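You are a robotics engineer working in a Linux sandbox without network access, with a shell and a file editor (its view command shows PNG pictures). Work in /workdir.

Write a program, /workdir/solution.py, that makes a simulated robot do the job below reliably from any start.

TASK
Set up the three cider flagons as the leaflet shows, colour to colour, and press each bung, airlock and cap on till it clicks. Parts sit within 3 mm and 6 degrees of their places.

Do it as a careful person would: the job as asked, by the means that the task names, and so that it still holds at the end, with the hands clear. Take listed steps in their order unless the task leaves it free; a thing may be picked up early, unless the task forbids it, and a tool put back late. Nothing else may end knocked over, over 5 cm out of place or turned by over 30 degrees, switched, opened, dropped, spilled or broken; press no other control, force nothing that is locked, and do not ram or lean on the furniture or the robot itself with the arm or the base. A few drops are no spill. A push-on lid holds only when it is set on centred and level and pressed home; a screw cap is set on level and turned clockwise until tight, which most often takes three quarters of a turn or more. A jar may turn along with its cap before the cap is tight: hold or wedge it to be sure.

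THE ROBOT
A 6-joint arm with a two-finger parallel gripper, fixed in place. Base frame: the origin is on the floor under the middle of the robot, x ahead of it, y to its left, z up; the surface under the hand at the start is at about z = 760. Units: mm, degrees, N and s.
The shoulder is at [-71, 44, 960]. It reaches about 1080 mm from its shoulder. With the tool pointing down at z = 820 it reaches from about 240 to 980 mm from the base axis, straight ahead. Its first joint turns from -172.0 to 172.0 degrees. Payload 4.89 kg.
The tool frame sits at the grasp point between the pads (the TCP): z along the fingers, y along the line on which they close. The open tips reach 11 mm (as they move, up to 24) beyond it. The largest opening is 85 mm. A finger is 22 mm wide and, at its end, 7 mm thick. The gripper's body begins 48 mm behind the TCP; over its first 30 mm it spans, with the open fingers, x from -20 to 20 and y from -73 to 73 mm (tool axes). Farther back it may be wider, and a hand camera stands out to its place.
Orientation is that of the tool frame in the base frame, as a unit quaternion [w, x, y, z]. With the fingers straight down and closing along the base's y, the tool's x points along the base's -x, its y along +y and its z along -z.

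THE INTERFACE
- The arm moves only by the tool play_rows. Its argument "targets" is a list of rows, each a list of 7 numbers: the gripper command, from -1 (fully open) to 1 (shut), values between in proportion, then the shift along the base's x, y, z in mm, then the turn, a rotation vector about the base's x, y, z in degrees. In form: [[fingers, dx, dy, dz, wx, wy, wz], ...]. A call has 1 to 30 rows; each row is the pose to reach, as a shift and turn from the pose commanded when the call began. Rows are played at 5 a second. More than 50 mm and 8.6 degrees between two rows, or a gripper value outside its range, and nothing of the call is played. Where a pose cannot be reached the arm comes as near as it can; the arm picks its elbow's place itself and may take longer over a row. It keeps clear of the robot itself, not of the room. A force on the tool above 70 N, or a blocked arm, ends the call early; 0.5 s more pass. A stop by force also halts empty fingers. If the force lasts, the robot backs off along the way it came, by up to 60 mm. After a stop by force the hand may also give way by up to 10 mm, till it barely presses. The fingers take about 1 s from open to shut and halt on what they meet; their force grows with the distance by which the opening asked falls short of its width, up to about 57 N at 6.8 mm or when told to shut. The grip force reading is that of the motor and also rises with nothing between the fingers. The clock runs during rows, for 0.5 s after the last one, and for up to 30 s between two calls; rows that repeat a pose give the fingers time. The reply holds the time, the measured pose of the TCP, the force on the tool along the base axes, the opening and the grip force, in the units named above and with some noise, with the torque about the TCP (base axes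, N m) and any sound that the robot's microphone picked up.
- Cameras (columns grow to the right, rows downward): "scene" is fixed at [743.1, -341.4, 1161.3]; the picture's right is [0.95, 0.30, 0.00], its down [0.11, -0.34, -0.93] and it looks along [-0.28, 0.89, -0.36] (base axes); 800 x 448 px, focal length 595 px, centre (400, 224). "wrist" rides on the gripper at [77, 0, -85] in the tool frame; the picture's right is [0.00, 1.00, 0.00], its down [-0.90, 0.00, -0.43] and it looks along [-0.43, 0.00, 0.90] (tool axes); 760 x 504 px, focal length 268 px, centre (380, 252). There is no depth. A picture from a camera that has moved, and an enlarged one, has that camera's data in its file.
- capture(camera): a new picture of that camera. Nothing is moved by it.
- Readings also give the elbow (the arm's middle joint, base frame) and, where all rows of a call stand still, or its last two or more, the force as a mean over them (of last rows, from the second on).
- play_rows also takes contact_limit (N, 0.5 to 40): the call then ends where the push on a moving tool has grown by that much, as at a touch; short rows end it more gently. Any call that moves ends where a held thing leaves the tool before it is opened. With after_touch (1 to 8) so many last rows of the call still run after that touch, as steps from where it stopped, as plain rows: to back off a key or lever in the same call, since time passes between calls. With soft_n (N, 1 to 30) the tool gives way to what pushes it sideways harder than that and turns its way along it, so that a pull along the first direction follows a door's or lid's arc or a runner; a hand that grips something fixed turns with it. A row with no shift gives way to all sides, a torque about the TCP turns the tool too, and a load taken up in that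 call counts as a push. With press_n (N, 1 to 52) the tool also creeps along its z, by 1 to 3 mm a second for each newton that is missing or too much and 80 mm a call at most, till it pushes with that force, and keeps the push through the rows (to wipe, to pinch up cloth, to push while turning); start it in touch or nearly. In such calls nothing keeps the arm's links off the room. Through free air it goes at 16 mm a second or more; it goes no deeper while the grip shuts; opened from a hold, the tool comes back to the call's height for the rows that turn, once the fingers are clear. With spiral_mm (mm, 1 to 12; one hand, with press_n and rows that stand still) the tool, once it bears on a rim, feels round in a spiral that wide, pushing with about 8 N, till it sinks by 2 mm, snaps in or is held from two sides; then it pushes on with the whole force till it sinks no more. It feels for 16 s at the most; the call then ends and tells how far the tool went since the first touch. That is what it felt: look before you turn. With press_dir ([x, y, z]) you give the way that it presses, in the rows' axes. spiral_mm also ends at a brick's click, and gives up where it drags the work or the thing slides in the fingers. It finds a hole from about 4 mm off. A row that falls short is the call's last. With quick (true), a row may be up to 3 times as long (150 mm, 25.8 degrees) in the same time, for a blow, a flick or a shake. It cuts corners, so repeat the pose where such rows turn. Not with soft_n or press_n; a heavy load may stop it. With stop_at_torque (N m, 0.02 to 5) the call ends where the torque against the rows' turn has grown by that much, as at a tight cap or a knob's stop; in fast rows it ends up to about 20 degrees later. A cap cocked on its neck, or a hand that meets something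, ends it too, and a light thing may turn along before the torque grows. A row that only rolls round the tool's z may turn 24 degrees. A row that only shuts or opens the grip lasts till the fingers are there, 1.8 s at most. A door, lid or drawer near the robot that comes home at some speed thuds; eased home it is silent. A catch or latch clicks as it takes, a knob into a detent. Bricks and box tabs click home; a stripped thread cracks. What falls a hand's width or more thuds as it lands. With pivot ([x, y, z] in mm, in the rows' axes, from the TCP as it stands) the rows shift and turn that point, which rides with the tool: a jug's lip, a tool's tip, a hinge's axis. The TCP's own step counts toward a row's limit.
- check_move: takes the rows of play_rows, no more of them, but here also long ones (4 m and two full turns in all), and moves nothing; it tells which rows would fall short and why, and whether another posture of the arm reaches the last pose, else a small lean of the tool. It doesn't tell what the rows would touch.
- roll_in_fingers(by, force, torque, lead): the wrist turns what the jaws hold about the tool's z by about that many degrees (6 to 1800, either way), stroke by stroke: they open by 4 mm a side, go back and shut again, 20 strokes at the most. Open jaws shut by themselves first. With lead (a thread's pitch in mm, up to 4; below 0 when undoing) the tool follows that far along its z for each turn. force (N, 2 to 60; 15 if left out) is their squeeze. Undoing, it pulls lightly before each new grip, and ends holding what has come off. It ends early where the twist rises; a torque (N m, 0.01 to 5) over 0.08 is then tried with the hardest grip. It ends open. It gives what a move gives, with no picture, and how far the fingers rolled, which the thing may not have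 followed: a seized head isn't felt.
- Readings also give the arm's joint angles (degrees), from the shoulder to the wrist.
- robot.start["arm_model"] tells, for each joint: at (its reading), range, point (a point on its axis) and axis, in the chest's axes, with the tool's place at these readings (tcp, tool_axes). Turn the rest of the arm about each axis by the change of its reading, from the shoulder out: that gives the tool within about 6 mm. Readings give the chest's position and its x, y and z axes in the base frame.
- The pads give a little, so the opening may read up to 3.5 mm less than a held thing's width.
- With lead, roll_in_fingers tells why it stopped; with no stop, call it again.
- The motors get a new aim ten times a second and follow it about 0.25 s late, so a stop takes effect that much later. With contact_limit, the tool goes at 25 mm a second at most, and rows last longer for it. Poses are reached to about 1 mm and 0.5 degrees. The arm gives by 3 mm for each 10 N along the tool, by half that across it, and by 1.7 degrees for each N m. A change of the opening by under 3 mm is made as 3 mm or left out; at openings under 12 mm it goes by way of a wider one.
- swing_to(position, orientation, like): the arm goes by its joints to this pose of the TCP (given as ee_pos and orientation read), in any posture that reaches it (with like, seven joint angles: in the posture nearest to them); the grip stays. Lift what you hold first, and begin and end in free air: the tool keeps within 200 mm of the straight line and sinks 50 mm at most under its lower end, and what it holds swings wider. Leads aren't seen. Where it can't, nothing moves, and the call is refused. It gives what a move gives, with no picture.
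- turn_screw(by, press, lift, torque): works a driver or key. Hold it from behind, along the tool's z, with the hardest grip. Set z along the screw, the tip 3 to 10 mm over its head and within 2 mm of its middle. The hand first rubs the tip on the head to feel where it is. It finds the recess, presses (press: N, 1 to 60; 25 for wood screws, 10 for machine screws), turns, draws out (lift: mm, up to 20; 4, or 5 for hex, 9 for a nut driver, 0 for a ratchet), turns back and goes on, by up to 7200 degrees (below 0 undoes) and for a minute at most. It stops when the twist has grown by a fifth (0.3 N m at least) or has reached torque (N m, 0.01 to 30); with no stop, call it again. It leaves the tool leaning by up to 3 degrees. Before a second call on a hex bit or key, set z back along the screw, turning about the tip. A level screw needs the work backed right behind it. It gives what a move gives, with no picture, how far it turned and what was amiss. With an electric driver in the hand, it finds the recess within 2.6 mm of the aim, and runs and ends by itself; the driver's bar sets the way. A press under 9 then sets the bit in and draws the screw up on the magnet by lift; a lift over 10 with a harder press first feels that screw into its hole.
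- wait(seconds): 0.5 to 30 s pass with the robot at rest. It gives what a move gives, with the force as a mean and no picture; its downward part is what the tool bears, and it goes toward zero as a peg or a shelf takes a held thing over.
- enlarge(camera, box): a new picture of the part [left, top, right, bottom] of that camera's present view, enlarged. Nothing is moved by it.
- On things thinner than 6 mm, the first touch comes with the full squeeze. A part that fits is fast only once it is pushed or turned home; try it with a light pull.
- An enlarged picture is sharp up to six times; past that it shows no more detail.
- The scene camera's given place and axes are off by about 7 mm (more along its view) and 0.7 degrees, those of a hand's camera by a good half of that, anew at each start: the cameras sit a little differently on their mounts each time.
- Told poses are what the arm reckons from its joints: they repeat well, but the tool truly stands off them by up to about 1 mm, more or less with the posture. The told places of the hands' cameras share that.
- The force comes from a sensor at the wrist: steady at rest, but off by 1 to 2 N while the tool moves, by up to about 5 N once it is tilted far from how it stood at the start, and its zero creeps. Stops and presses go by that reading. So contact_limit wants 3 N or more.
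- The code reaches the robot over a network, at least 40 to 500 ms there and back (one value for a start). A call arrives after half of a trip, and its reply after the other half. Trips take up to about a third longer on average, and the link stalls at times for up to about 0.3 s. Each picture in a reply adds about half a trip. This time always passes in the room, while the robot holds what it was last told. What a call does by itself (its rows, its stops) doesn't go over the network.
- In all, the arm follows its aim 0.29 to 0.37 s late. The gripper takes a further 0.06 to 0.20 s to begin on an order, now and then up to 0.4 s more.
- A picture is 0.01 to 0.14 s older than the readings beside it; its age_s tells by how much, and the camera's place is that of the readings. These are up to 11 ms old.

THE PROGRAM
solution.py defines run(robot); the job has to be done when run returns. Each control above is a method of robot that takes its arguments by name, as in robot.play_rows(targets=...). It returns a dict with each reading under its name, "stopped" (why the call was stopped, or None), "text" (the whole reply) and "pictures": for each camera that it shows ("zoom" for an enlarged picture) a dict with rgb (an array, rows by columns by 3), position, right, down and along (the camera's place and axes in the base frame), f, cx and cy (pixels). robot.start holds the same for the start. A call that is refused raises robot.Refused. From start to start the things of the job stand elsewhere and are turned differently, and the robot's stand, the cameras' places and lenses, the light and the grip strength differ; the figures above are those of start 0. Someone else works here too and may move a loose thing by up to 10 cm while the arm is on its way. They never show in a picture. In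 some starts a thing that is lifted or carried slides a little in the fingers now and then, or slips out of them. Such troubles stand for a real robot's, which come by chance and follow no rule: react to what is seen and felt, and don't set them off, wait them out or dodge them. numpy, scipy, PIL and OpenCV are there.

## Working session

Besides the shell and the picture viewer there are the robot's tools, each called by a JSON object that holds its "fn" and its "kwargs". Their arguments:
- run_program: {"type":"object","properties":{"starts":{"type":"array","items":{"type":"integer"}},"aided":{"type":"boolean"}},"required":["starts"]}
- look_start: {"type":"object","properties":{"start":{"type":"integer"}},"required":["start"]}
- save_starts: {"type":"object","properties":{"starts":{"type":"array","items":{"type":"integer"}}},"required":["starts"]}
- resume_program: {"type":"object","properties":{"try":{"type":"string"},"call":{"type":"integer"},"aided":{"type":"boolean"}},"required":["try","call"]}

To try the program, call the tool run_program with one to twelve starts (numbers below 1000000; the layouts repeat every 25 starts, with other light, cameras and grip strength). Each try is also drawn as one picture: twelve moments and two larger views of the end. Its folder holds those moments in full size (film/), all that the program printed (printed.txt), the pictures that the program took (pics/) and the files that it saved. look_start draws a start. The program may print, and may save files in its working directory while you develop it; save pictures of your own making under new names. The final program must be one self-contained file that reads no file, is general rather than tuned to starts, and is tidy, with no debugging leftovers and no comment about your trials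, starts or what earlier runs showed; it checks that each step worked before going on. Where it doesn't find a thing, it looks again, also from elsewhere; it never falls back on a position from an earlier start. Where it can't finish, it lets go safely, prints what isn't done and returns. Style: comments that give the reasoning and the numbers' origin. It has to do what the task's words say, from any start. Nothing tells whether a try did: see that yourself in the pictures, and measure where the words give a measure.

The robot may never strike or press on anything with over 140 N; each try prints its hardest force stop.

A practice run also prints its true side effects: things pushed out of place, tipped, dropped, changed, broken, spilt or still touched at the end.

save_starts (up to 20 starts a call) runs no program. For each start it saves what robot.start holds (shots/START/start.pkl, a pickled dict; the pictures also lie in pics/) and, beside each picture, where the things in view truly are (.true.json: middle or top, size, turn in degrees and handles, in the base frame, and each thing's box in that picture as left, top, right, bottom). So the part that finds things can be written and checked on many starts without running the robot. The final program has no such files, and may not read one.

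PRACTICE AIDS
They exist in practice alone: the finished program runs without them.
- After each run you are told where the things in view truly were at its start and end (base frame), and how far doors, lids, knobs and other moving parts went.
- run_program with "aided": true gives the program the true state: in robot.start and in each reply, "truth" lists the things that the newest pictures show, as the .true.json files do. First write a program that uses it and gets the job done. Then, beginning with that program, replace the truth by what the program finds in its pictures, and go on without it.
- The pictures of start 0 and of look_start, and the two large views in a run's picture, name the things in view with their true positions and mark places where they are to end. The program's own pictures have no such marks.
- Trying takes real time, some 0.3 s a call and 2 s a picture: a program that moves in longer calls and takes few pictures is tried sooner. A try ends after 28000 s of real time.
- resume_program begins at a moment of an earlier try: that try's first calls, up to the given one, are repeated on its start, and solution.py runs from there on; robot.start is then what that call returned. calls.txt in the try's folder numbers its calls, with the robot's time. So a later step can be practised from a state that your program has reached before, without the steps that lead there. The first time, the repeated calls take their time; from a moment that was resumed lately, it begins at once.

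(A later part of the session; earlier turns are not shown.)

```bash
cd /workdir && cat src/h_job.py
```

```text
# ------------------------------------------------------------------------------------------
# The job
# ------------------------------------------------------------------------------------------

# How high above its seat a part may be left for the fingertips to press. A bung that is turned so
# that its catch will take sticks first with just its chamfer in, and then 5 to 7 mm up.
CAUGHT = {"flagon": SUNK, "bung": 8.3, "airlock": SUNK, "cap": SUNK}
SET_IN_PUSH = 6.0            # less than makes a part creep between the pads, which takes 10 N
SCREWING_PUSH = 9.5          # as much as that allows: it keeps a flagon from turning with its bung
HARDEST_PRESS = 55.0         # push fits take up to 45 N; the robot stops by itself at 70
# Where to feel for the way in, one try after the other: the chamfers catch about 1.5 mm.
FEELERS = [np.zeros(3)] * 2 + [1.8 * heading(a) for a in (0, 180, 90, 270)]
# Shut fingertips press on the middle; for the airlock's open cup they part, to bear on its rim.
PRESS_GAP = {"bung": 0, "airlock": 22, "cap": 0}
TRIES = 8                    # for each part
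CHECKS = 6                   # looks at a stack, each of which may lead to turning it or its bung


class Job(Handler):
    def __init__(self, robot):
        super().__init__(robot)
        self.tries, self.searches, self.parked = Counter(), Counter(), Counter()
        self.silent = Counter()      # (colour, kind): presses without a click since it was set in
        self.checks = Counter()      # colour: the looks that its stack still has coming
        self.off_centre = set()      # colours whose bung may be anywhere in the play of its catch
        self.handy = {}              # (colour, kind): where a part was when it was found easy to fit

    # -- choosing the next step

    def work(self):
        self.find_furniture()
        self.go_on()
        self.checks = Counter(dict.fromkeys(self.stacks, 1))       # a last round of all three
        self.go_on()

    def go_on(self):
        while True:
            try:
                if not self.next_step():
                    return
            except Trouble as trouble:
                print(f"Trying again: {trouble}")
                self.free_hand()

    def next_step(self):
        """Does what is most pressing. Returns False when nothing is left that can be done."""
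        for colour in self.stacks:
            if self.checks[colour]:
                self.checks[colour] -= 1
                self.check_stack(colour)
                return True
        # A set goes no further than its first part that has been given up.
        wanted = [key for colour in COLOURS for key in takewhile(
            lambda key: self.tries[key] < TRIES,
            [(colour, kind) for kind in KINDS if (colour, kind) not in self.home])]
        if not wanted:
            return False
        due = min(wanted, key=lambda key: (KINDS.index(key[1]), self.tries[key] // 3))
        # A part that is not due yet may come to light as the table empties, or be in the way.
        lost = [key for key in wanted if key not in self.loose
                and (key == due or self.searches[key] < 2 + self.tries[due])]
        if lost:
            self.tries[due] += due in lost
            self.look_for(lost, due)
        elif awkward := [key for key in wanted if key in self.loose and self.is_awkward(key)]:
            key = min(awkward, key=lambda key: self.parked[key])
            self.parked[key] += 1
            self.park(key)
        else:
            self.tries[due] += 1
            self.set_up(due)
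        return True

    def look_for(self, lost, due):
        self.searches.update(lost)
        self.search(max(self.searches[key] for key in lost) - 1)
        self.searches = Counter({key: self.searches[key] for key in self.missing()})
        colour, kind = due
        if due in self.missing() and kind != "flagon":
            # The survey covers only the table, and a part that slipped may have fallen into its seat.
            self.loose[due] = Thing(kind, colour, self.seat(*due))
            self.inspect(due)

    def is_on_seat(self, part):
        return -4 < self.proud(part) < CAUGHT[part.kind]

    def relief_at_turn_of(self, part):
        """The room as it will be when the part's turn has come, at its fullest."""
        rank = KINDS.index(part.kind)
        stacks = [Thing("flagon", colour, self.seat(colour, "flagon"), stack_shape(count))
                  for colour in COLOURS if (count := rank + (colour != part.colour))]
        later = [other for other in self.loose.values()
                 if other is not part and KINDS.index(other.kind) >= rank]
        return self.table.relief(self.fixed + stacks + later)

    def plan_seating(self, part, relief, limit=30.0):
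        def before_leaflet(tool):                      # its drawings have the parts' own colours
            return 0.7 * max(0.0, tool[1][:, 0] @ heading(self.front))
        return plan_transfer(self.kinematics, part, self.seat(*part.key), relief, limit,
                             (None, before_leaflet))

    # -- laying awkward parts aside

    def is_awkward(self, key):
        """Whether a small part lies in a flagon's way, or will be hard to fit from where it lies."""
        part = self.loose[key]
        if (part.kind == "flagon" or self.parked[key] >= 5 or self.is_on_seat(part)
                or np.linalg.norm(self.handy.get(key, np.inf) - part.middle) < 5):
            return False
        wells = [self.seat(colour, "flagon")[0] for colour in COLOURS if colour not in self.stacks]
        if any(np.hypot(*(part.corners - well)[:, :2].T).min() < WELL_RADIUS + 7 for well in wells):
            return True
        # A grasp that costs under 11 has 2 mm or more to spare all round.
        if not self.plan_seating(part, self.relief_at_turn_of(part), 30.0 if self.parked[key] else 11.0):
            return True
        self.handy[key] = part.middle
        return False

    def plan_parking(self, part):
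        """A pose on the mat from which the part is easy to fit, and the transfer to it, or None."""
        # Airlocks only rest safely on their side, and a part on its head takes two quarter turns.
        overturned = part.kind != "airlock" and angle_between(part.axis, UP) > 125
        relief, later = self.table.relief(self.things(part)), self.relief_at_turn_of(part)
        best, least = None, 45.0
        for spot in islice(self.free_spots(part), 4):
            for goal in resting_poses(part.kind, spot, overturned or part.kind == "airlock"):
                onward = (plan_transfer(self.kinematics, part.at(goal), (spot, np.eye(3)), relief, 20.0)
                          if overturned else self.plan_seating(part.at(goal), later, min(least, 16.0)))
                there = onward and plan_transfer(self.kinematics, part, goal, relief,
                                                 min(least - onward.cost - 0.5, 30.0))
                if there:
                    best, least = (goal, there), there.cost + onward.cost
            if best:
                return best
        # Where the hand has no room to lean for that, the part is first moved just as it lies.
        for spot in islice(self.free_spots(part), 4 * overturned):
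            goal = spot + LENGTH[part.kind] * UP, axes_about(-UP)
            if there := plan_transfer(self.kinematics, part, goal, relief):
                return goal, there
        return None

    def park(self, key):
        """Lays a part on a free spot; where the fingers have no room for that, its nearest neighbour."""
        part = self.inspect(key)
        plan = self.plan_parking(part)
        if not plan:
            near = {other: np.linalg.norm(self.loose[other].middle - part.middle) - self.loose[other].size
                    for other in self.loose if other != key}
            for other in sorted((other for other in near if near[other] < 100), key=near.get):
                if self.plan_parking(self.loose[other]):
                    part = self.inspect(other)
                    plan = self.plan_parking(part)
                    break
        if not plan:
            raise Trouble(f"there is no room to take hold of the {part}")
        goal, transfer = plan
        self.arm.busy_with = part.colour
        self.take(part, transfer)
        self.lay_down(goal, transfer.leave, transfer.leave_opening)

    # -- fitting

    def has_clicked(self, part):
        return self.arm.clicks[part.colour] >= KINDS.index(part.kind)

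    def set_up(self, key):
        colour, kind = key
        self.arm.busy_with = colour
        part = self.inspect(key)
        if not self.is_on_seat(part) or (self.silent[key] >= 2 and not self.has_clicked(part)):
            self.silent[key] = 0
            self.set_in(part)
            part = self.loose[key]
        if kind == "flagon":
            pose = self.seat(*key)[0], turn(UP * heading_of(part.pose[1][:, 0]))
        else:
            pose = self.stacks[colour].pose
            self.silent[key] += 1
            self.press(part)
            if kind == "bung":
                self.off_centre.add(colour)
                if not self.has_clicked(part):
                    self.twist_home(part)
            if not self.has_clicked(part):
                raise Trouble(f"the {part} has not clicked")
        del self.loose[key]
        self.home.add(key)
        self.stacks[colour] = Thing("flagon", colour, pose, stack_shape(KINDS.index(kind) + 1))
        self.checks[colour] = CHECKS

    def set_in(self, part):
        """Takes a part, feels for the way into its seat, and leaves it there."""
        transfer = self.plan_seating(part, self.table.relief(self.things(part)))
        if not transfer:
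            self.handy.pop(part.key, None)
            raise Trouble(f"no grasp brings the {part} to its place")
        self.take(part, transfer)
        # A part that may be left higher up needs room for the fingers only that far down.
        spare = UP * (CAUGHT[part.kind] - SUNK)
        arm, planned, opening = self.arm, shifted(transfer.leave, spare), transfer.leave_opening
        mouth = MOUTH[part.kind] - SEATED[part.kind]
        # A part that two presses have not brought home is put in some other way round.
        low_enough = CAUGHT[part.kind] if self.tries[part.key] <= 2 else SUNK
        for feeler in FEELERS:
            planned, opening = self.carry(shifted(self.seat(*part.key), spare), planned, opening)
            if part.colour in self.stacks:
                # Seen from the same spot as the held part, the arm's own error drops out.
                stack = self.stacks[part.colour]
                stack.freedom = np.array([1.0, 1.0, 0.0, 0.0, 0.0, 0.0])
                held = self.held.at(compose(arm.pose, self.held.pose))
                fit([stack], [self.look(stack)], [held, *self.things(stack)], reaches=(2, 1.5))
            seat = shifted(self.seat(*part.key), feeler)
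            tool, empty = self.tool_for(seat, planned), arm.force[2]
            proud = self.lower(tool, mouth + 6, SET_IN_PUSH)
            if SUNK < low_enough and SUNK <= proud < mouth + 2:
                self.push(part, tool, 26.0)            # at 30 N rubber begins to slide between the pads
                proud = arm.pose[0][2] - tool[0][2]
            if -6 < proud < low_enough:
                return self.release(opening)
            if not self.lift(empty, opening):
                return
            if proud <= -6:
                self.checks[part.colour] = CHECKS
                raise Trouble(f"the {part} met nothing at its place")
            if part.kind != "flagon":
                # An eighth of a turn takes a bung past its catch, and shows any part from a new side.
                ways = [way for way in self.ways_to_leave(shifted(seat, spare), planned)
                        if 25 < turn_between(way[1], planned) % 90 < 65]
                _, planned, opening = min(ways, key=itemgetter(0), default=(0, planned, opening))
        raise Trouble(f"the {part} does not find its way in")

    def push(self, part, tool, hardest):
        """Pushes on, by 5 N a step, till the part clicks, the push has grown by `hardest`,
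        or the tool is 5 mm under the pose that it has when the part is home."""
        arm = self.arm
        limit = arm.force[2] + hardest
        while not self.has_clicked(part) and arm.force[2] < limit and arm.pose[0][2] > tool[0][2] - 5:
            if arm.follow([shifted(arm.aim, -5 * GIVE * UP)], step=1.25, rest=1):
                return

    def press(self, part):
        """Presses a part that is on its seat straight down with the fingertips; in the grip it would
        slide. A light touch before and after tells how high it stands."""
        gap, above = PRESS_GAP[part.kind], CAUGHT[part.kind] + 10
        tool = self.hand_at(part, LENGTH[part.kind], gap, 11)
        self.go(shifted(tool, above * UP))
        self.arm.open_to(gap)
        proud = self.lower(tool, above, 4.0)
        at_bottom = part.kind == "bung" and proud < 2.5
        if -4 < proud < CAUGHT[part.kind] + 3 and not at_bottom and not self.has_clicked(part):
            self.push(part, tool, HARDEST_PRESS - 4.0)
            proud = self.lower(tool, 8.0 + max(proud, 0.0), 4.0)
        self.move([shifted(tool, (above + 15) * UP)], step=8.0)
        if proud <= -4:
            del self.loose[part.key]
            raise Trouble(f"the {part} is not on its flagon")
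        if proud > SUNK:
            raise Trouble(f"the {part} stands {proud:.0f} mm above its place")

    def twist_home(self, bung):
        """A bung's catch takes only within 18 degrees of each quarter turn, which doesn't show; in
        between, it sinks in without a click. So it is pressed down with a twist till it clicks."""
        centre = self.seat(*bung.key)[0]
        with self.gripping(bung, (0, -84), SCREWING_PUSH):
            for _ in range(25):
                if not self.has_clicked(bung):
                    self.twist(centre, -3)
            self.twist(centre, -9)                     # at its very edge the catch can let go again

    def centre_bung(self, stack):
        """A bung's catch has 9 degrees of play to each side, more than a part may be off. So the bung is
        rocked to both ends and brought back to the middle; the rubber takes up 2 to 3 degrees each way.
        Between the pads its head acts as an octagon, and follows the hand best when held by the flats."""
        bung = Thing("bung", stack.colour, self.seat(stack.colour, "bung"))
        flats = heading_of(stack.pose[1][:, 0]) + np.arange(22.5, 360, 45)
        with self.gripping(bung, (-12, 12), SCREWING_PUSH, flats):
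            for angle in (-12, 24, -11):
                self.twist(bung.pose[0], angle)

    def astray(self, colour):
        """By how much a stack's label is turned from the front."""
        return wrap(heading_of(self.stacks[colour].pose[1][:, 0]) - self.front)

    def check_stack(self, colour):
        """Looks at a stack, centres its new bung, and turns it by its neck if the label has strayed."""
        stack = self.inspect_stack(colour)
        if colour in self.off_centre and (colour, "bung") in self.home and self.checks[colour] > 2:
            self.centre_bung(stack)
            self.off_centre.remove(colour)
            return
        # Of the 6 degrees allowed, more than half are left for error. Under an airlock the neck is
        # out of reach, but the straight presses from then on don't turn it.
        if abs(self.astray(colour)) <= 2.5 or (colour, "airlock") in self.home or not self.checks[colour]:
            self.checks[colour] = 0
            return
        angle = np.clip(-self.astray(colour), -90, 90)
        with self.gripping(stack, (0, angle)):
            self.twist(stack.pose[0], angle)
        stack.pose = twisted(stack.pose, stack.pose[0], angle)

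    def withdraw(self):
        """Takes the empty hand high over the table, clear of everything."""
        self.free_hand()
        if self.fixed:
            with suppress(Trouble):
                self.face(self.middle, 15, 480, lambda side: 0.0)

    def report(self):
        undone = [f"the {colour} {kind} is not in place" for kind in KINDS for colour in COLOURS
                  if (colour, kind) not in self.home]
        undone += [f"the {colour} flagon's label is {abs(self.astray(colour)):.0f} degrees off"
                   for colour in self.stacks if abs(self.astray(colour)) > 6]
        print(f"Not done: {'; '.join(undone)}." if undone else "All three flagons are set up.")


def run(robot):
    job = Job(robot)
    try:
        job.work()
    except (Trouble, robot.Refused) as trouble:
        print(f"Stopped: {trouble}")
    job.withdraw()
    job.report()
```

```bash
cd /workdir && cat src/g_hand.py
```

```text
# ------------------------------------------------------------------------------------------
# Handling
# ------------------------------------------------------------------------------------------

# By how much the opening asked falls short of the width. 4 to 5 mm give about 25 N, which holds
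# thin plastic without harm; rubber gives way and needs 12 mm for that. The full flagon gets all.
SQUEEZE = {"flagon": 12.0, "bung": 12.0, "airlock": 5.0, "cap": 4.5}
GIVE = 0.5               # mm by which the arm and the pads yield to each newton of push
SUNK = 3.5               # a part that has found its way in rests under 2 mm up, on a rim 8 mm or more
ANY_YAW = range(0, 360, 15)


def is_near(a, b):
    """Whether two tool poses are so alike that the room found for one does for the other."""
    return np.linalg.norm(a[0] - b[0]) < 5 and turn_between(a, b) < 8


def resting_poses(kind, spot, lying):
    if not lying:
        return [(spot, np.eye(3))]
    return [(spot + RADIUS[kind] * UP - LENGTH[kind] / 2 * axis, axes_about(axis))
            for axis in map(heading, range(0, 360, 45))]


class Handler(Bench):
    """Taking, carrying, setting down and turning."""

    def close_on(self, part, tool, width, opening):
        """Goes the last straight stretch to a part and grips it; backs off if that fails."""
        arm = self.arm
        self.move([backed_off(tool, BACK_OFF)], rest=1)
        miss = backed_off(tool, BACK_OFF)[0] - arm.pose[0]
        stop = arm.follow([shifted(tool, miss)], step=4.0, contact_limit=5.0)
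        if stop and np.linalg.norm(arm.pose[0] - tool[0]) > 2.5:
            self.release(opening)
            raise Trouble(f"the fingers met something on their way to the {part}")
        arm.open_to(width - SQUEEZE[part.kind])
        if not arm.grips or arm.gap > width + 3:
            gap = arm.gap
            self.release(opening)
            raise Trouble(f"the fingers shut to {gap:.0f} mm on the {part}")

    def ease_off(self):
        """Takes any downward push off."""
        yielded = self.arm.pose[0][2] - self.arm.aim[0][2]
        if yielded > 1:
            self.arm.follow([shifted(self.arm.aim, yielded * UP)], step=2.0)

    def release(self, opening):
        """Opens and backs off. A held part is noted where it is left."""
        arm = self.arm
        self.ease_off()
        if self.held:
            part, self.held = self.held.at(compose(arm.pose, self.held.pose)), None
            self.loose[part.key], part.freedom = part, LOOSE
        arm.open_to(opening)
        self.move([backed_off(arm.aim, BACK_OFF)], step=10.0)

    def take(self, part, transfer):
        arm = self.arm
        arm.open_to(transfer.take_opening)
        self.go(backed_off(transfer.take, BACK_OFF))
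        empty = arm.force[2]
        # A last look, for the part may have been moved while the arm was on its way.
        view, others = self.look(part), self.things(part)
        seen = part.at(part.pose)
        seen.freedom = np.minimum(part.freedom, [2.0, 2.0, 0.5, 1.0, 1.0, 2.0])
        refit(seen, [view], others, 4)
        if support(seen, [view], others)[0] < 0.3 or np.linalg.norm(seen.middle - part.middle) > 3:
            raise Trouble(f"the {part} is no longer where it was seen")
        tool = compose(seen.pose, compose(inverse(part.pose), transfer.take))
        self.close_on(part, tool, transfer.width, transfer.take_opening)
        # The flat pads bring the part's axis midway between them, unless it is taken end to end.
        point, axes = compose(inverse(arm.pose), seen.pose)
        if abs(axes[1, 2]) < 0.5:
            squared = shortest_turn(axes[:, 2], unit(axes[:, 2] * [1, 0, 1])) @ axes
            pinch = UP * np.mean(GRIPPED[part.kind][:2])
            point, axes = (point + axes @ pinch) * [1, 0, 1] - squared @ pinch, squared
        self.held = self.loose.pop(part.key).at((point, axes))
        if not self.lift(empty, transfer.take_opening):
            if self.proud(part) < SUNK:
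                arm.clicks[part.colour] = KINDS.index(part.kind)
            raise Trouble(f"the {part} holds fast")
        self.look_at_held()

    def lift(self, empty, opening):
        """Lifts the held part clear and returns True, or leaves it where it sticks.
        `empty` is the upward force that the hand reads in free air."""
        arm = self.arm
        self.ease_off()
        self.move([shifted(arm.aim, 12 * UP)], step=4.0, rest=2)
        # A small part weighs next to nothing; one that brings 4 N along has a flagon hanging on it.
        if self.held.kind != "flagon" and empty - arm.force[2] > 4:
            self.move([shifted(arm.aim, -12 * UP)], step=4.0)
            self.release(opening)
            return False
        self.move([shifted(arm.aim, (HOVER[self.held.kind] - 12) * UP)], step=15.0, rest=2)
        return True

    def tool_for(self, goal, planned):
        """The tool's pose near the planned one that puts the held part's axis on the goal's."""
        axes = shortest_turn(planned[1] @ self.held.axis, goal[1][:, 2]) @ planned[1]
        return goal[0] - axes @ self.held.pose[0], axes

    def ways_to_leave(self, goal, like):
        """The (cost, tool pose, opening) with which the part, as it is held, can be left at the goal.
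        They cost the more, the further the tool is turned from the pose `like`."""
        width = max(round(self.arm.gap), GRIPPED[self.held.kind][2])       # rubber springs back
        ways = holds(self.kinematics, Grasp(inverse(self.held.pose), width, 0.0), goal,
                     self.table.relief(self.things()), 30.0)
        return [(cost + turn_between(tool, like) / 45, tool, opening) for cost, tool, opening in ways.values()]

    def carry(self, goal, planned, opening):
        """Takes the held part over the goal, and plans anew if it has slid in the fingers.
        Returns the tool's pose and the opening with which to leave it."""
        for _ in range(4):
            if not is_near(self.tool_for(goal, planned), planned):
                ways = self.ways_to_leave(goal, planned)
                if not ways:
                    break
                _, planned, opening = min(ways, key=itemgetter(0))
            self.go(shifted(self.tool_for(goal, planned), HOVER[self.held.kind] * UP))
            self.look_at_held()
            if is_near(self.tool_for(goal, planned), planned):
                return planned, opening
        raise Trouble(f"the {self.held} has slid too far in the fingers")

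    def lower(self, tool, above, push):
        """Takes the tool to so far above a pose and lets it sink from there."""
        over = shifted(tool, above * UP)
        self.move([shifted(tool, UP * max(above, self.arm.aim[0][2] - tool[0][2])), over], step=15.0, rest=2)
        self.arm.home_in(over)
        return self.sink(tool[0][2], push)

    def sink(self, height, push):
        """Lowers the tool till it bears with that push, to 8 mm under a height at the most.
        Returns how far above that height it has come to rest."""
        arm = self.arm
        way = arm.aim[0][2] - height + 8 + GIVE * push
        arm.follow([shifted(arm.aim, -way * UP)], step=2.0, contact_limit=push)
        self.check_grip()
        return arm.pose[0][2] - height

    def twist(self, centre, degrees):
        """Turns the hand about the vertical through a point, gently: 15 degrees a second."""
        count = int(np.ceil(abs(degrees) / 3))
        self.move([twisted(self.arm.aim, centre, degrees * (i + 1) / count) for i in range(count)])

    def free_spots(self, part):
        """Spots on the mat with room for the hand, the roomiest first."""
        plan, level = self.table.coarse, self.table.level
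        stacks = [Thing("flagon", colour, self.seat(colour, "flagon"), stack_shape(4)) for colour in COLOURS]
        heights = self.table.relief(self.things(part) + stacks).grown[0][::plan.cell, ::plan.cell] - level
        low, tall = (plan.cell * ndimage.distance_transform_edt(heights < h) for h in (3, 60))
        points = plan.points(level)
        reach = np.hypot(*(points - self.kinematics.base)[..., :2].T).T
        # Far from low things and farther from tall ones, near the tray, and well within reach.
        worth = (np.minimum(low, 80) + 0.4 * np.minimum(tall, 170)
                 - 0.05 * np.linalg.norm(points - self.middle, axis=2)
                 - 0.3 * np.maximum(np.abs(reach - 600) - 180, 0))
        worth[low < part.size + 12] = -np.inf
        while worth.max() > -np.inf:
            spot = points[np.unravel_index(np.argmax(worth), worth.shape)]
            worth[np.linalg.norm(points - spot, axis=2) < 70] = -np.inf
            yield spot

    def lay_down(self, goal, planned, opening):
        planned, opening = self.carry(goal, planned, opening)
        self.lower(self.tool_for(goal, planned), 25.0, 4.0)
        self.release(opening)

    def put_aside(self):
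        """Lays the held part on a free spot, upright or on its side, as far as it rests that way."""
        kind = self.held.kind
        for spot in islice(self.free_spots(self.held), 4):
            ways = [(*way, goal) for lying in (False, True) if kind != ("flagon" if lying else "airlock")
                    for goal in resting_poses(kind, spot, lying)
                    for way in self.ways_to_leave(goal, self.arm.aim)]
            if ways:
                _, tool, opening, goal = min(ways, key=itemgetter(0))
                return self.lay_down(goal, tool, opening)

    def put_down(self):
        """Sets the held part down just as it is held, on a free spot if the arm gets to one."""
        with suppress(Trouble):
            self.go(*((spot + 170 * UP, self.arm.aim[1]) for spot in islice(self.free_spots(self.held), 6)))
        self.sink(self.table.level, 4.0)
        self.release(self.arm.gap + 12)

    def free_hand(self):
        for way in (self.put_aside, self.put_down):
            if self.held and self.arm.grips:
                with suppress(Trouble):
                    way()
        self.held = None

    def hand_at(self, part, height, gap, aside, sweep=(0, 0), yaws=ANY_YAW):
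        """The handiest tool pose with the fingertips at a height along a part that is on its seat, and
        with room to turn about it between the angles of `sweep`. Far out the hand has to lean; then
        the tips' lower edge is at that height, and the axis passes `aside` mm from their middle."""
        point = self.seat(*part.key)[0] + height * UP
        relief = self.table.relief(self.things(part, self.stacks[part.colour]))
        gaps = gap + 16, round(self.arm.opening)
        found = [(np.inf, None)]
        for lean, yaw in product((0, 15, -15, 30, -30), yaws):
            axes = tool_down(yaw, lean)
            tool = (point + (11 - aside) * abs(axes[2, 0]) * UP
                    - axes @ [-aside * np.sign(lean), 0, tip_reach(gap)], axes)
            stops = [(shifted(twisted(tool, point, angle), above * UP), opening)
                     for angle in np.linspace(*sweep, 7) for above, opening in zip((0, 50), gaps)]
            joints = [self.kinematics.joints(pose) for pose, _ in stops]
            # The last joint can't go all the way round.
            if all(q is not None for q in joints) and np.ptp([q[5] for q in joints]) < 180:
                cost = abs(lean) / 7.5 + self.effort(tool) / 2
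                if cost < min(found, key=itemgetter(0))[0]:
                    found.append((cost + tightness(self.kinematics, relief, stops), tool))
        tool = min(found, key=itemgetter(0))[1]
        if tool is None:
            raise Trouble(f"the hand has no room at the {part}")
        return tool

    @contextmanager
    def gripping(self, part, sweep, push=0.0, yaws=ANY_YAW):
        """Holds a part down on its seat, with room to turn it between the angles of `sweep`."""
        low, _, width, _ = GRIPPED[part.kind]
        tool = self.hand_at(part, low + 2.5, width, 5, sweep, yaws)
        self.go(backed_off(tool, BACK_OFF))
        self.arm.open_to(width + 16)
        self.close_on(part, tool, width, width + 16)
        try:
            self.move([shifted(self.arm.aim, -push * GIVE * UP)], step=1.0)
            yield
        finally:
            self.release(width + 16)
```

```bash
cd /workdir && cat src/f_bench.py; ls runs | tail -30
```

```text
# ------------------------------------------------------------------------------------------
# Keeping track of the table
# ------------------------------------------------------------------------------------------

# In the tool's axes: the middle of the part of the hand's picture that the fingers leave free.
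SIGHT = unit([-0.16, 0.0, 1.0])
# The tilt and height up to which a part seen from near by is taken to stand flat: three times
# what such a fit errs by, which is the more the shorter the part is.
SURELY_STANDING = {"flagon": (5, 4), "bung": (10, 4), "airlock": (0, 0), "cap": (8, 3)}


def from_about(wish):
    """A dislike for views from other sides than that heading."""
    return lambda side: abs(wrap(side - wish)) / 10


class Bench:
    """What is known of the things on the table, and the looks that keep it up to date."""

    def __init__(self, robot):
        self.robot, self.arm, self.camera = robot, Arm(robot), Camera()
        self.kinematics = self.arm.kinematics
        self.lens = View(robot.start["pictures"]["wrist"], self.camera)
        self.eye = compose(inverse(self.arm.pose), self.lens.told)
        self.table = None
        self.fixed = []              # tray, its labels, leaflet and stand
        self.stacks = {}             # colour: the flagon in its well with all that is home on it
        self.home = set()            # (colour, kind) of the parts in the stacks
        self.loose = {}              # (colour, kind): each other part that has been found
        self.held = None             # the part in the fingers, with its pose in the tool's axes

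    def things(self, *without):
        return [thing for thing in (*self.fixed, *self.stacks.values(), *self.loose.values())
                if thing not in without]

    def missing(self):
        return [key for key in product(COLOURS, KINDS) if key not in self.home and key not in self.loose]

    def seat(self, colour, kind):
        """The pose of a part that is home."""
        tray = self.table.tray
        label = next(thing for thing in self.fixed if thing.colour == colour)
        well = tray.world([WELL_PITCH * round(tray.local(label.middle)[0] / WELL_PITCH), 0, 0])
        x, y, _ = self.stacks[colour].pose[0] if colour in self.stacks else well
        return np.array([x, y, self.table.level + SEATED[kind]]), turn(UP * self.front)

    def proud(self, part):
        """How far a part stands above its seat; inf if it isn't over it and upright."""
        x, y, z = part.pose[0] - self.seat(*part.key)[0]
        return z if np.hypot(x, y) < 3 and angle_between(part.axis, UP) < 8 else np.inf

    def go(self, *goals):
        """Goes to the first of the poses to which there is a clear way, and returns its number."""
        relief, gap = self.table.relief(self.things()), round(max(self.arm.opening, self.arm.gap))
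        for number, goal in enumerate(goals):
            poses = route(self.kinematics, relief, self.arm.aim, goal, gap, self.held)
            if poses:
                stop = self.arm.follow(poses, step=25.0 if self.held else 45.0, rest=2)
                if not stop:
                    return number
                if FELL_SHORT not in self.arm.reading:
                    raise Trouble(stop)
        raise Trouble("the arm finds no clear way")

    def move(self, poses, **options):
        stop = self.arm.follow(poses, **options)
        if stop:
            raise Trouble(stop)

    def look(self, about=None):
        """A picture from the hand. About a thing it is enlarged, with 25 mm of its surroundings."""
        if about is None:
            picture = self.arm.listen(self.robot.capture(camera="wrist"))["pictures"]["wrist"]
        else:
            lens = self.lens
            lens.told = compose(self.arm.pose, self.eye)
            pixels, depth = lens.project(about.corners)
            span = np.ptp(pixels, axis=0) + 2 * 25 * lens.f / depth.mean()
            half = lens.size / 2 * np.clip(np.max(span / lens.size), 0.2, 1.0)
            middle = np.clip((pixels.min(axis=0) + pixels.max(axis=0)) / 2, half, lens.size - half)
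            box = np.concatenate([middle - half, middle + half]).astype(int).tolist()
            picture = self.arm.listen(self.robot.enlarge(camera="wrist", box=box))["pictures"]["zoom"]
        view = View(picture, self.camera)
        view.hand = Thing("hand", None, compose(view.told, inverse(self.eye)),
                          hand_shape(round(min(self.arm.gap, FULL_GAP))))
        return view

    def face(self, target, slope, distance, dislike, subject=None):
        """Takes the camera to look at a point from about that slope (off the vertical) and distance,
        from the side that is least disliked and not hidden. Returns that side's heading."""
        relief, others = self.table.relief(self.things()), self.table.relief(self.things(subject))
        wishes = []
        for side, (steeper, farther) in product(range(0, 360, 15), np.ndindex(4, 3)):
            off = np.radians(slope * (1 - 0.3 * steeper))
            way = np.sin(off) * heading(side) + np.cos(off) * UP
            hidden = subject and others.depth(target + np.outer(np.arange(20, 200, 6), way), 5).max() > 0
            wishes.append((dislike(side) + slope / 12 * steeper + 1.5 * farther + 8.0 * bool(hidden),
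                           side, way, distance * (1 + 0.3 * farther)))
        gap, found = round(self.arm.opening), []
        for handicap, side, way, far in sorted(wishes, key=lambda wish: wish[0]):
            if len(found) > 3 and handicap > found[3][0]:
                break
            turns = [shortest_turn(tool_down(yaw) @ SIGHT, -way) @ tool_down(yaw) for yaw in range(0, 360, 30)]
            poses = [(target + far * way - axes @ self.eye[0], axes) for axes in turns]
            for effort, pose in sorted(zip(map(self.effort, poses), poses), key=lambda pair: pair[0]):
                # 20 mm more room below than a grasp asks for.
                stops = [(shifted(pose, -20 * UP), gap), (pose, gap)]
                if effort < np.inf and (cost := tightness(self.kinematics, relief, stops, 0.0)) < np.inf:
                    found = sorted([*found, (handicap + effort + cost, side, pose)], key=lambda f: f[0])
                    break
        return found[self.go(*(pose for _, _, pose in found[:6]))][1]

    def effort(self, pose):
        """The quarter turns that the busiest joint makes on the way to a pose; inf if out of reach."""
        now, then = self.kinematics.joints(self.arm.aim, slack=np.inf), self.kinematics.joints(pose)
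        return np.inf if then is None else 0.0 if now is None else np.abs(then - now).max() / 90

    def ring(self, middle, sides, slope, distance):
        """Views of a point from several sides, as far as these can be reached."""
        views = []
        for side in sides:
            self.face(middle, slope, distance, from_about(side))
            views.append(self.look())
        return views

    def find_furniture(self):
        """Finds the tray, the leaflet and the stand, and the parts that show at a first survey."""
        scene = View(self.robot.start["pictures"]["scene"], Camera())
        scene.camera.learn_mat([scene.rgb])
        # Nothing is known yet of what stands about the hand, so it first goes straight up.
        point, axes = self.arm.aim
        self.move([(np.array([*point[:2], max(point[2], TABLE_GUESS + 375)]), axes)], rest=2)
        for place in places_to_search(scene):
            self.table = Table(Thing("tray", None, (np.array([*place[:2], TABLE_GUESS]), np.eye(3))))
            try:
                views = self.ring(place, [heading_of(self.kinematics.base - place)], 15, 480)
                self.camera.learn_mat([views[0].rgb])
            except Trouble:
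                continue
            self.fixed = find_tray(views, place) or []
            if self.fixed:
                break
        else:
            raise Trouble("the tray is not to be seen")
        tray = self.fixed[0]
        self.table = Table(tray)
        views += self.ring(self.middle, self.front + np.arange(0, 360, 60), 30, 520)
        self.camera.learn_mat([view.rgb for view in views])
        fit(self.fixed, views, reaches=(15, 12, 8, 5, 3, 2, 2), calibrate=True)
        leaflet = find_leaflet(views, tray)
        more = [thing for thing in (leaflet, find_stand(views, tray, [leaflet] * bool(leaflet))) if thing]
        fit(more, views, self.fixed, reaches=(15, 10, 6, 4, 3))
        self.fixed += more
        self.find_missing(views)
        self.table.learn_clutter(views, self.things())
        # Near views with the hand leaning every way tell the camera's mount from the table's level.
        views += self.ring(tray.middle, self.front + np.array([-100, -35, 35, 100]), 45, 300)
        fit(self.things(), views, reaches=(4, 3, 2, 1.5), calibrate=True)
        self.find_missing(views)

    @property
    def front(self):
        """The heading of the tray's side with the colour labels."""
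        return heading_of(-self.table.tray.pose[1][:, 1])

    @property
    def middle(self):
        """The middle of the working space, which the leaflet bounds at the back."""
        return self.table.tray.world([0, -60, 0])

    def find_missing(self, views):
        self.table.learn_mat(views)
        for kinds, colour in product((KINDS[:1], KINDS[1:]), COLOURS):
            wanted = [kind for kind in kinds if (colour, kind) in self.missing()]
            found = find_parts(colour, wanted, views, self.table, self.things()) if wanted else {}
            for kind, part in found.items():
                self.loose[colour, kind] = part
                if kind == "flagon":
                    read_label(part, views, self.things(part))

    def forget_moved(self, views):
        """Forgets the parts whose places are in plain view and empty. Returns them."""
        shifts = np.array(list(product((-3, 0, 3), (-3, 0, 3), (0,))), float)
        gone = []
        for key, part in self.loose.items():
            others = self.things(part)
            shown = sum(len(entry[1]) for view in views for entry in outline(view, part, others)
                        if entry[0] == part.colour)
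            if shown >= 20 and support(part, views, others, shifts).max() < 0.2:
                gone.append(key)
        return [self.loose.pop(key) for key in gone]

    def search(self, attempt):
        """Surveys the table again: first as a whole, then its quarters from nearer by."""
        if attempt % 2 == 0:
            views = self.ring(self.middle, self.front + 20 * attempt + np.arange(30, 390, 60), 30, 520)
        else:
            views = []
            for side in self.front + 20 * attempt + np.arange(25, 385, 90):
                views += self.ring(self.middle + 230 * heading(side), side + np.array([90, 180, 270]), 30, 380)
        self.forget_moved(views)
        self.find_missing(views)
        self.table.learn_clutter(views, self.things())

    def close_views(self, thing, target, slope, dislike):
        """Goes to two near views at right angles. Returns their whole and their enlarged pictures."""
        whole, enlarged = [], []
        for _ in range(2):
            first = self.face(target, slope, 190 + thing.size, dislike, thing)
            whole.append(self.look())
            enlarged.append(self.look(thing))

            def dislike(side, first=first):
                return 6 * abs(heading(side) @ heading(first))
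        return whole, enlarged

    def inspect(self, key):
        """Looks closely at a loose part, and returns it with its exact pose."""
        colour, kind = key
        ground = self.table.relief(self.fixed, clutter=False)
        for _ in range(3):
            part = self.loose[key]
            was, others = part.middle, self.things(part)
            # On a flagon, which has its own colour, a part shows only from the side.
            slope = 55 if was[2] > self.table.level + 120 else 30
            whole, views = self.close_views(part, was, slope, lambda side: 0.0)
            part.freedom = LOOSE
            if refit(part, views, others, 8) < 0.65:   # moved, or mistaken from afar
                other = find_parts(colour, [kind], whole + views, self.table, others).get(kind)
                if other:
                    other.freedom = LOOSE
                    refit(other, whole + views, others, 5)
                    part = max(part, other, key=lambda p: support(p, whole + views, others))
            self.loose[key] = part = right_way_up(part, views, others, ground)
            if support(part, whole + views, others)[0] < 0.3 or self.is_inside_stack(part):
                del self.loose[key]
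                raise Trouble(f"the {part} is no longer where it was seen")
            gone = self.forget_moved(whole)
            if gone:
                raise Trouble(f"the {gone[0]} is no longer where it was seen")
            if np.linalg.norm(part.middle - was) < 15:                 # so it was in the enlargements
                settle(part, ground, *SURELY_STANDING[kind])
                near = [other for other in self.loose.values() if other is not part
                        and np.linalg.norm(other.middle - was) < part.size + other.size + 50]
                fit([part, *near], views + whole, self.things(part, *near), reaches=(2.5, 2, 1.5))
                if kind == "flagon":
                    self.find_label(part, views)
                return part
        raise Trouble(f"the {part} does not keep still")

    def is_inside_stack(self, part):
        """A flagon's neck can pass for a part of its colour, but lower than a part can get."""
        if part.colour not in self.stacks:
            return False
        x, y, z = self.stacks[part.colour].local(part.middle)
        return np.hypot(x, y) < 30 and z + WELL_FLOOR < SEATED[part.kind] + LENGTH[part.kind] / 2 - 5

    def find_label(self, flagon, views):
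        """Goes round a flagon till its label has been seen."""
        for _ in range(4):
            self.face(flagon.world(45 * UP), 50, 260, from_about(heading_of(flagon.pose[1][:, 0])), flagon)
            views = views + [self.look(flagon)]
            if read_label(flagon, views, self.things(flagon)) > 0.4:
                return

    def inspect_stack(self, colour):
        """Places a stack and its label exactly. Its top shows against the room only from the side."""
        stack = self.stacks[colour]
        top, others = stack.world(UP * (2 * stack.local_middle[2] - 25)), self.things(stack)
        _, views = self.close_views(stack, top, 55, from_about(self.front + 45))
        stack.freedom = np.array([2.0, 2.0, 0.0, 0.0, 0.0, 0.0])
        fit([stack], views, others, reaches=(4, 2.5, 1.5))
        if support(stack, views, others)[0] < 0.3:
            del self.stacks[colour]
            self.home -= {(colour, kind) for kind in KINDS}
            raise Trouble(f"the {stack} is not in its well")
        if read_label(stack, views, others) < 0.9:
            self.find_label(stack, views)
        return stack

    def check_grip(self):
        if self.held and not self.arm.grips:
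            raise Trouble(f"the {self.held} has slipped out of the fingers")

    def look_at_held(self):
        """Measures how the part sits in the fingers, where it may have slid or swivelled."""
        self.check_grip()
        view = self.look(self.held.at(compose(self.arm.pose, self.held.pose)))
        part = self.held.at(compose(view.hand.pose, self.held.pose))
        self.held.pose = compose(inverse(view.hand.pose), fit_in_fingers(part, view, self.arm.gap, self.things()))
038_start102
038_start104
038_start106
038_start110
038_start112
038_start116
038_start117
038_start118
038_start121
038_start123
039_start100
039_start104
039_start121
039_start139
040_start121
041_start121
042_start201
042_start203
042_start205
042_start207
042_start208
042_start209
042_start211
042_start213
042_start215
042_start219
042_start220
042_start222
043_start208
044_start208
```

```bash
cd /workdir && ls runs/042_start208 runs/042_start208/film; cat runs/042_start208/printed.txt; cat summ.py; cat src/z_debug.py; cat mont.py
```

```text
runs/042_start208:
calls.txt
film
film.png
pics
printed.txt
solution.py

runs/042_start208/film:
00_0s.png
01_39s.png
02_118s.png
03_178s.png
04_264s.png
05_423s.png
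06_590s.png
07_900s.png
08_1054s.png
09_1236s.png
10_1520s.png
11_1759s.png
Trying again: stopped in row 5: the held thing left the tool; the commanded pose is now the measured one
Trying again: the yellow cap is no longer where it was seen
All three flagons are set up.
"""Per try: end state from the logged truth (aided runs)."""
import re,glob,sys
for f in sorted(glob.glob(f'runs/{sys.argv[1]}*/say.txt')):
    L=open(f).read().splitlines()
    st=[l for l in L if '  stack ' in l and 'astray' in l][-3:]
    print(f[5:-8],[(re.search(r'astray (\S+)',l)[1],(re.search(r'label (\S+)',l) or '  ')[1],(re.search(r'bungrel (\S+)',l) or '  ')[1]) for l in st],
          'stops',sum('passed its limit' in l for l in L),'pops',sum('pop' in l for l in L),L[-1][-22:])


# ---- development only
import pickle, time, traceback, os
np.set_printoptions(precision=1, suppress=True, linewidth=200, legacy='1.25')
LOG = []; TRUTH = {'now': [], 'clock': 0}; CALL = [0]; JOB = []
SAY = open('say.txt', 'w'); TRACE = open('trace.txt', 'w')
class Spy:
    def __init__(s, r): s._r = r; s.start = r.start; s.Refused = r.Refused
    def __getattr__(s, n):
        f = getattr(s._r, n)
        def g(**kw):
            out = f(**kw); CALL[0] += 1
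            if out.get('pictures') and 'truth' in out: TRUTH['now'] = out['truth']
            TRUTH['clock'] = out.get('clock') or TRUTH['clock']
            extra = [l for l in out['text'].splitlines() if l.startswith(('heard', 'out of reach'))]
            if n == 'play_rows':
                r = np.array(kw['targets'][-1]); aim = JOB[0].arm.aim[0] + r[1:4]
                print(CALL[0], 't%.1f' % TRUTH['clock'], 'n%d' % len(kw['targets']), 'd', r[1:4], 'at', np.array(out['ee_pos']), 'miss', out['ee_pos'] - aim, 'F', np.array(out.get('mean force') or out['force']),
                      'T', out['wrist_torque'], 'gap %.1f/%.0f' % (out['finger_gap'], out['gripper_force']), kw.get('contact_limit', ''), (out['stopped'] or '')[:60], *extra, file=TRACE, flush=True)
                if extra or out['stopped'] and 'as much as was asked' not in out['stopped']:
                    say('   !', extra, (out['stopped'] or '')[:150], 'F', out['force'])
            return out
        return g
def say(*a): print('%d t%.0f' % (CALL[0], TRUTH['clock']), *a, flush=True, file=SAY)
_print = print
def print(*a, **k):
    _print(*a, **k) if 'file' in k else (_print(CALL[0], *a), say('>>>', *a))
def err(thing):
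    nm = {'flagon': 'stoneware flagon', 'cap': 'dust cap', 'stand': 'airlock stand'}.get(thing.kind, thing.kind)
    if thing.kind == 'flagon': thing = Thing('flagon', thing.colour, thing.pose)
    ts = [t for t in TRUTH['now'] if t['name'] == nm]
    if not ts: return 'tilt %.0f' % angle_between(thing.axis, UP)
    t = min(ts, key=lambda t: np.linalg.norm(t['centre'] - thing.middle))
    s = 'err %s tilt %.0f/%d' % (thing.middle - t['centre'], angle_between(thing.axis, UP), t['tilt'])
    if thing.kind == 'flagon':
        s += ' label %.0f' % wrap(heading_of(thing.pose[1][:, 0]) - t['yaw'] + 90)
        s += ''.join(' bungrel %.0f' % ((b['yaw'] - t['yaw'] + 45) % 90 - 45) for b in TRUTH['now'] if b['name'] == 'bung' and np.hypot(*np.subtract(b['centre'], t['centre'])[:2]) < 5)
    return s
def dump(t): return None if t is None else (t.kind, t.colour, t.pose, len(t.pieces), t.freedom)
def hook(name, after=None, before=None):
    f = getattr(Job, name)
    def g(self, *a, **k):
        if before: before(self, *a)
        r = f(self, *a, **k)
        if after: after(self, r, *a)
        return r
    setattr(Job, name, g)
def logview(j, v, about=None):
    LOG.append(dict(call=CALL[0], zoom=about is not None, told=v.told, f=v.f, centre=v.centre, hand=v.hand.pose, gap=j.arm.gap, mount=j.camera.mount.copy(), mat=j.camera.mat,
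                    about=dump(about), things=[dump(t) for t in j.things()], held=dump(j.held), truth=TRUTH['now']))
hook('look', logview)
hook('work', before=JOB.append)
hook('find_furniture', lambda j, r: say('survey: level %.1f' % j.table.level, 'mount', j.camera.mount.round(2).tolist(), 'missing', j.missing(), 'cpu %.0f' % time.process_time()))
hook('search', lambda j, r, a: say('search', a, 'missing', j.missing()))
MATCH = [0]
hook('inspect', lambda j, r, k: say('inspect', r, 'at', j.table.tray.local(r.middle), err(r), 'm%.2f' % MATCH[0], 'free' if r.freedom is LOOSE else ''))
hook('inspect_stack', lambda j, r, c: say('  stack', c, 'astray %.1f' % j.astray(c), err(r), j.table.tray.local(r.pose[0])))
hook('park', before=lambda j, k: say('PARK', k))
hook('take', before=lambda j, p, t: say('  take cost %.1f lean %.0f/%.0f open %d/%d' % (t.cost, angle_between(t.take[1][:, 2], -UP), angle_between(t.leave[1][:, 2], -UP), t.take_opening, t.leave_opening)))
def b_held(j): j._h = j.held.at(j.held.pose)
hook('look_at_held', lambda j, v: say('  held gap %.1f/%.0fN' % (j.arm.gap, j.arm.reading['gripper_force']), 'm%.2f' % MATCH[0], 'moved', j.held.middle - j._h.middle, rotvec(j.held.pose[1] @ j._h.pose[1].T), err(j.held.at(compose(j.arm.pose, j.held.pose)))), b_held)
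def stack_err(j):
    s = j.held and j.stacks.get(j.held.colour)
    return 'stack %s %s' % (j.table.tray.local(s.pose[0])[:2], err(s)[:20]) if s else ''
hook('sink', lambda j, r, *a: say('  sunk to %.1f' % r, 'F', j.arm.force, 'gap', j.arm.gap, stack_err(j)))
hook('hand_at', lambda j, r, p, h, *a: say('  hand at', p, h, 'lean %.0f' % angle_between(r[1][:, 2], -UP)))
hook('press', lambda j, r, p: say('  pressed', p, 'clicked' if j.has_clicked(p) else 'SILENT'))
hook('twist_home', lambda j, r, p: say('  twisted home', p))
hook('centre_bung', lambda j, r, p: say('  centred', p))
hook('put_aside', before=lambda j: say('PUT ASIDE', j.held))
hook('put_down', before=lambda j: say('PUT DOWN', j.held))
hook('ways_to_leave', lambda j, r, *a: r and say('  replanned', len(r), '%.1f' % min(w[0] for w in r)))
_refit, _read = refit, read_label
def refit(*a, **k):
    MATCH[0] = _refit(*a, **k); return MATCH[0]
def read_label(*a):
    r = _read(*a); say('  label %.2f' % r, a[0].colour, err(a[0])); return r
_run = run
def run(robot):
    try: _run(Spy(robot))
    except Exception: print(traceback.format_exc())
    pickle.dump(LOG, open('log.pkl', 'wb')); print('end t %.0f cpu %.0f' % (TRUTH['clock'], time.process_time()))
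hook('push', lambda j, r, p, t, h: say('  pushed to %.1f' % (j.arm.pose[0][2] - t[0][2]), 'F', j.arm.force, 'gap', j.arm.gap))
import pickle,numpy as np,cv2
from PIL import Image
for cam in ['scene','wrist']:
  for k in range(0,25,6):
    ims=[]
    for i in range(k,k+6):
        if i<25:
            s=pickle.load(open(f'shots/{i}/start.pkl','rb'))
            im=s['pictures'][cam]['rgb'].copy() if 'pictures' in s else s[cam]['rgb'].copy()
            cv2.putText(im,str(i),(5,25),0,1,(255,0,255),2)
        else: im=np.zeros_like(im)
        ims.append(im)
    Image.fromarray(np.vstack([np.hstack(ims[j:j+2]) for j in (0,2,4)])).save(f'v/{cam}_{k}.png')
```

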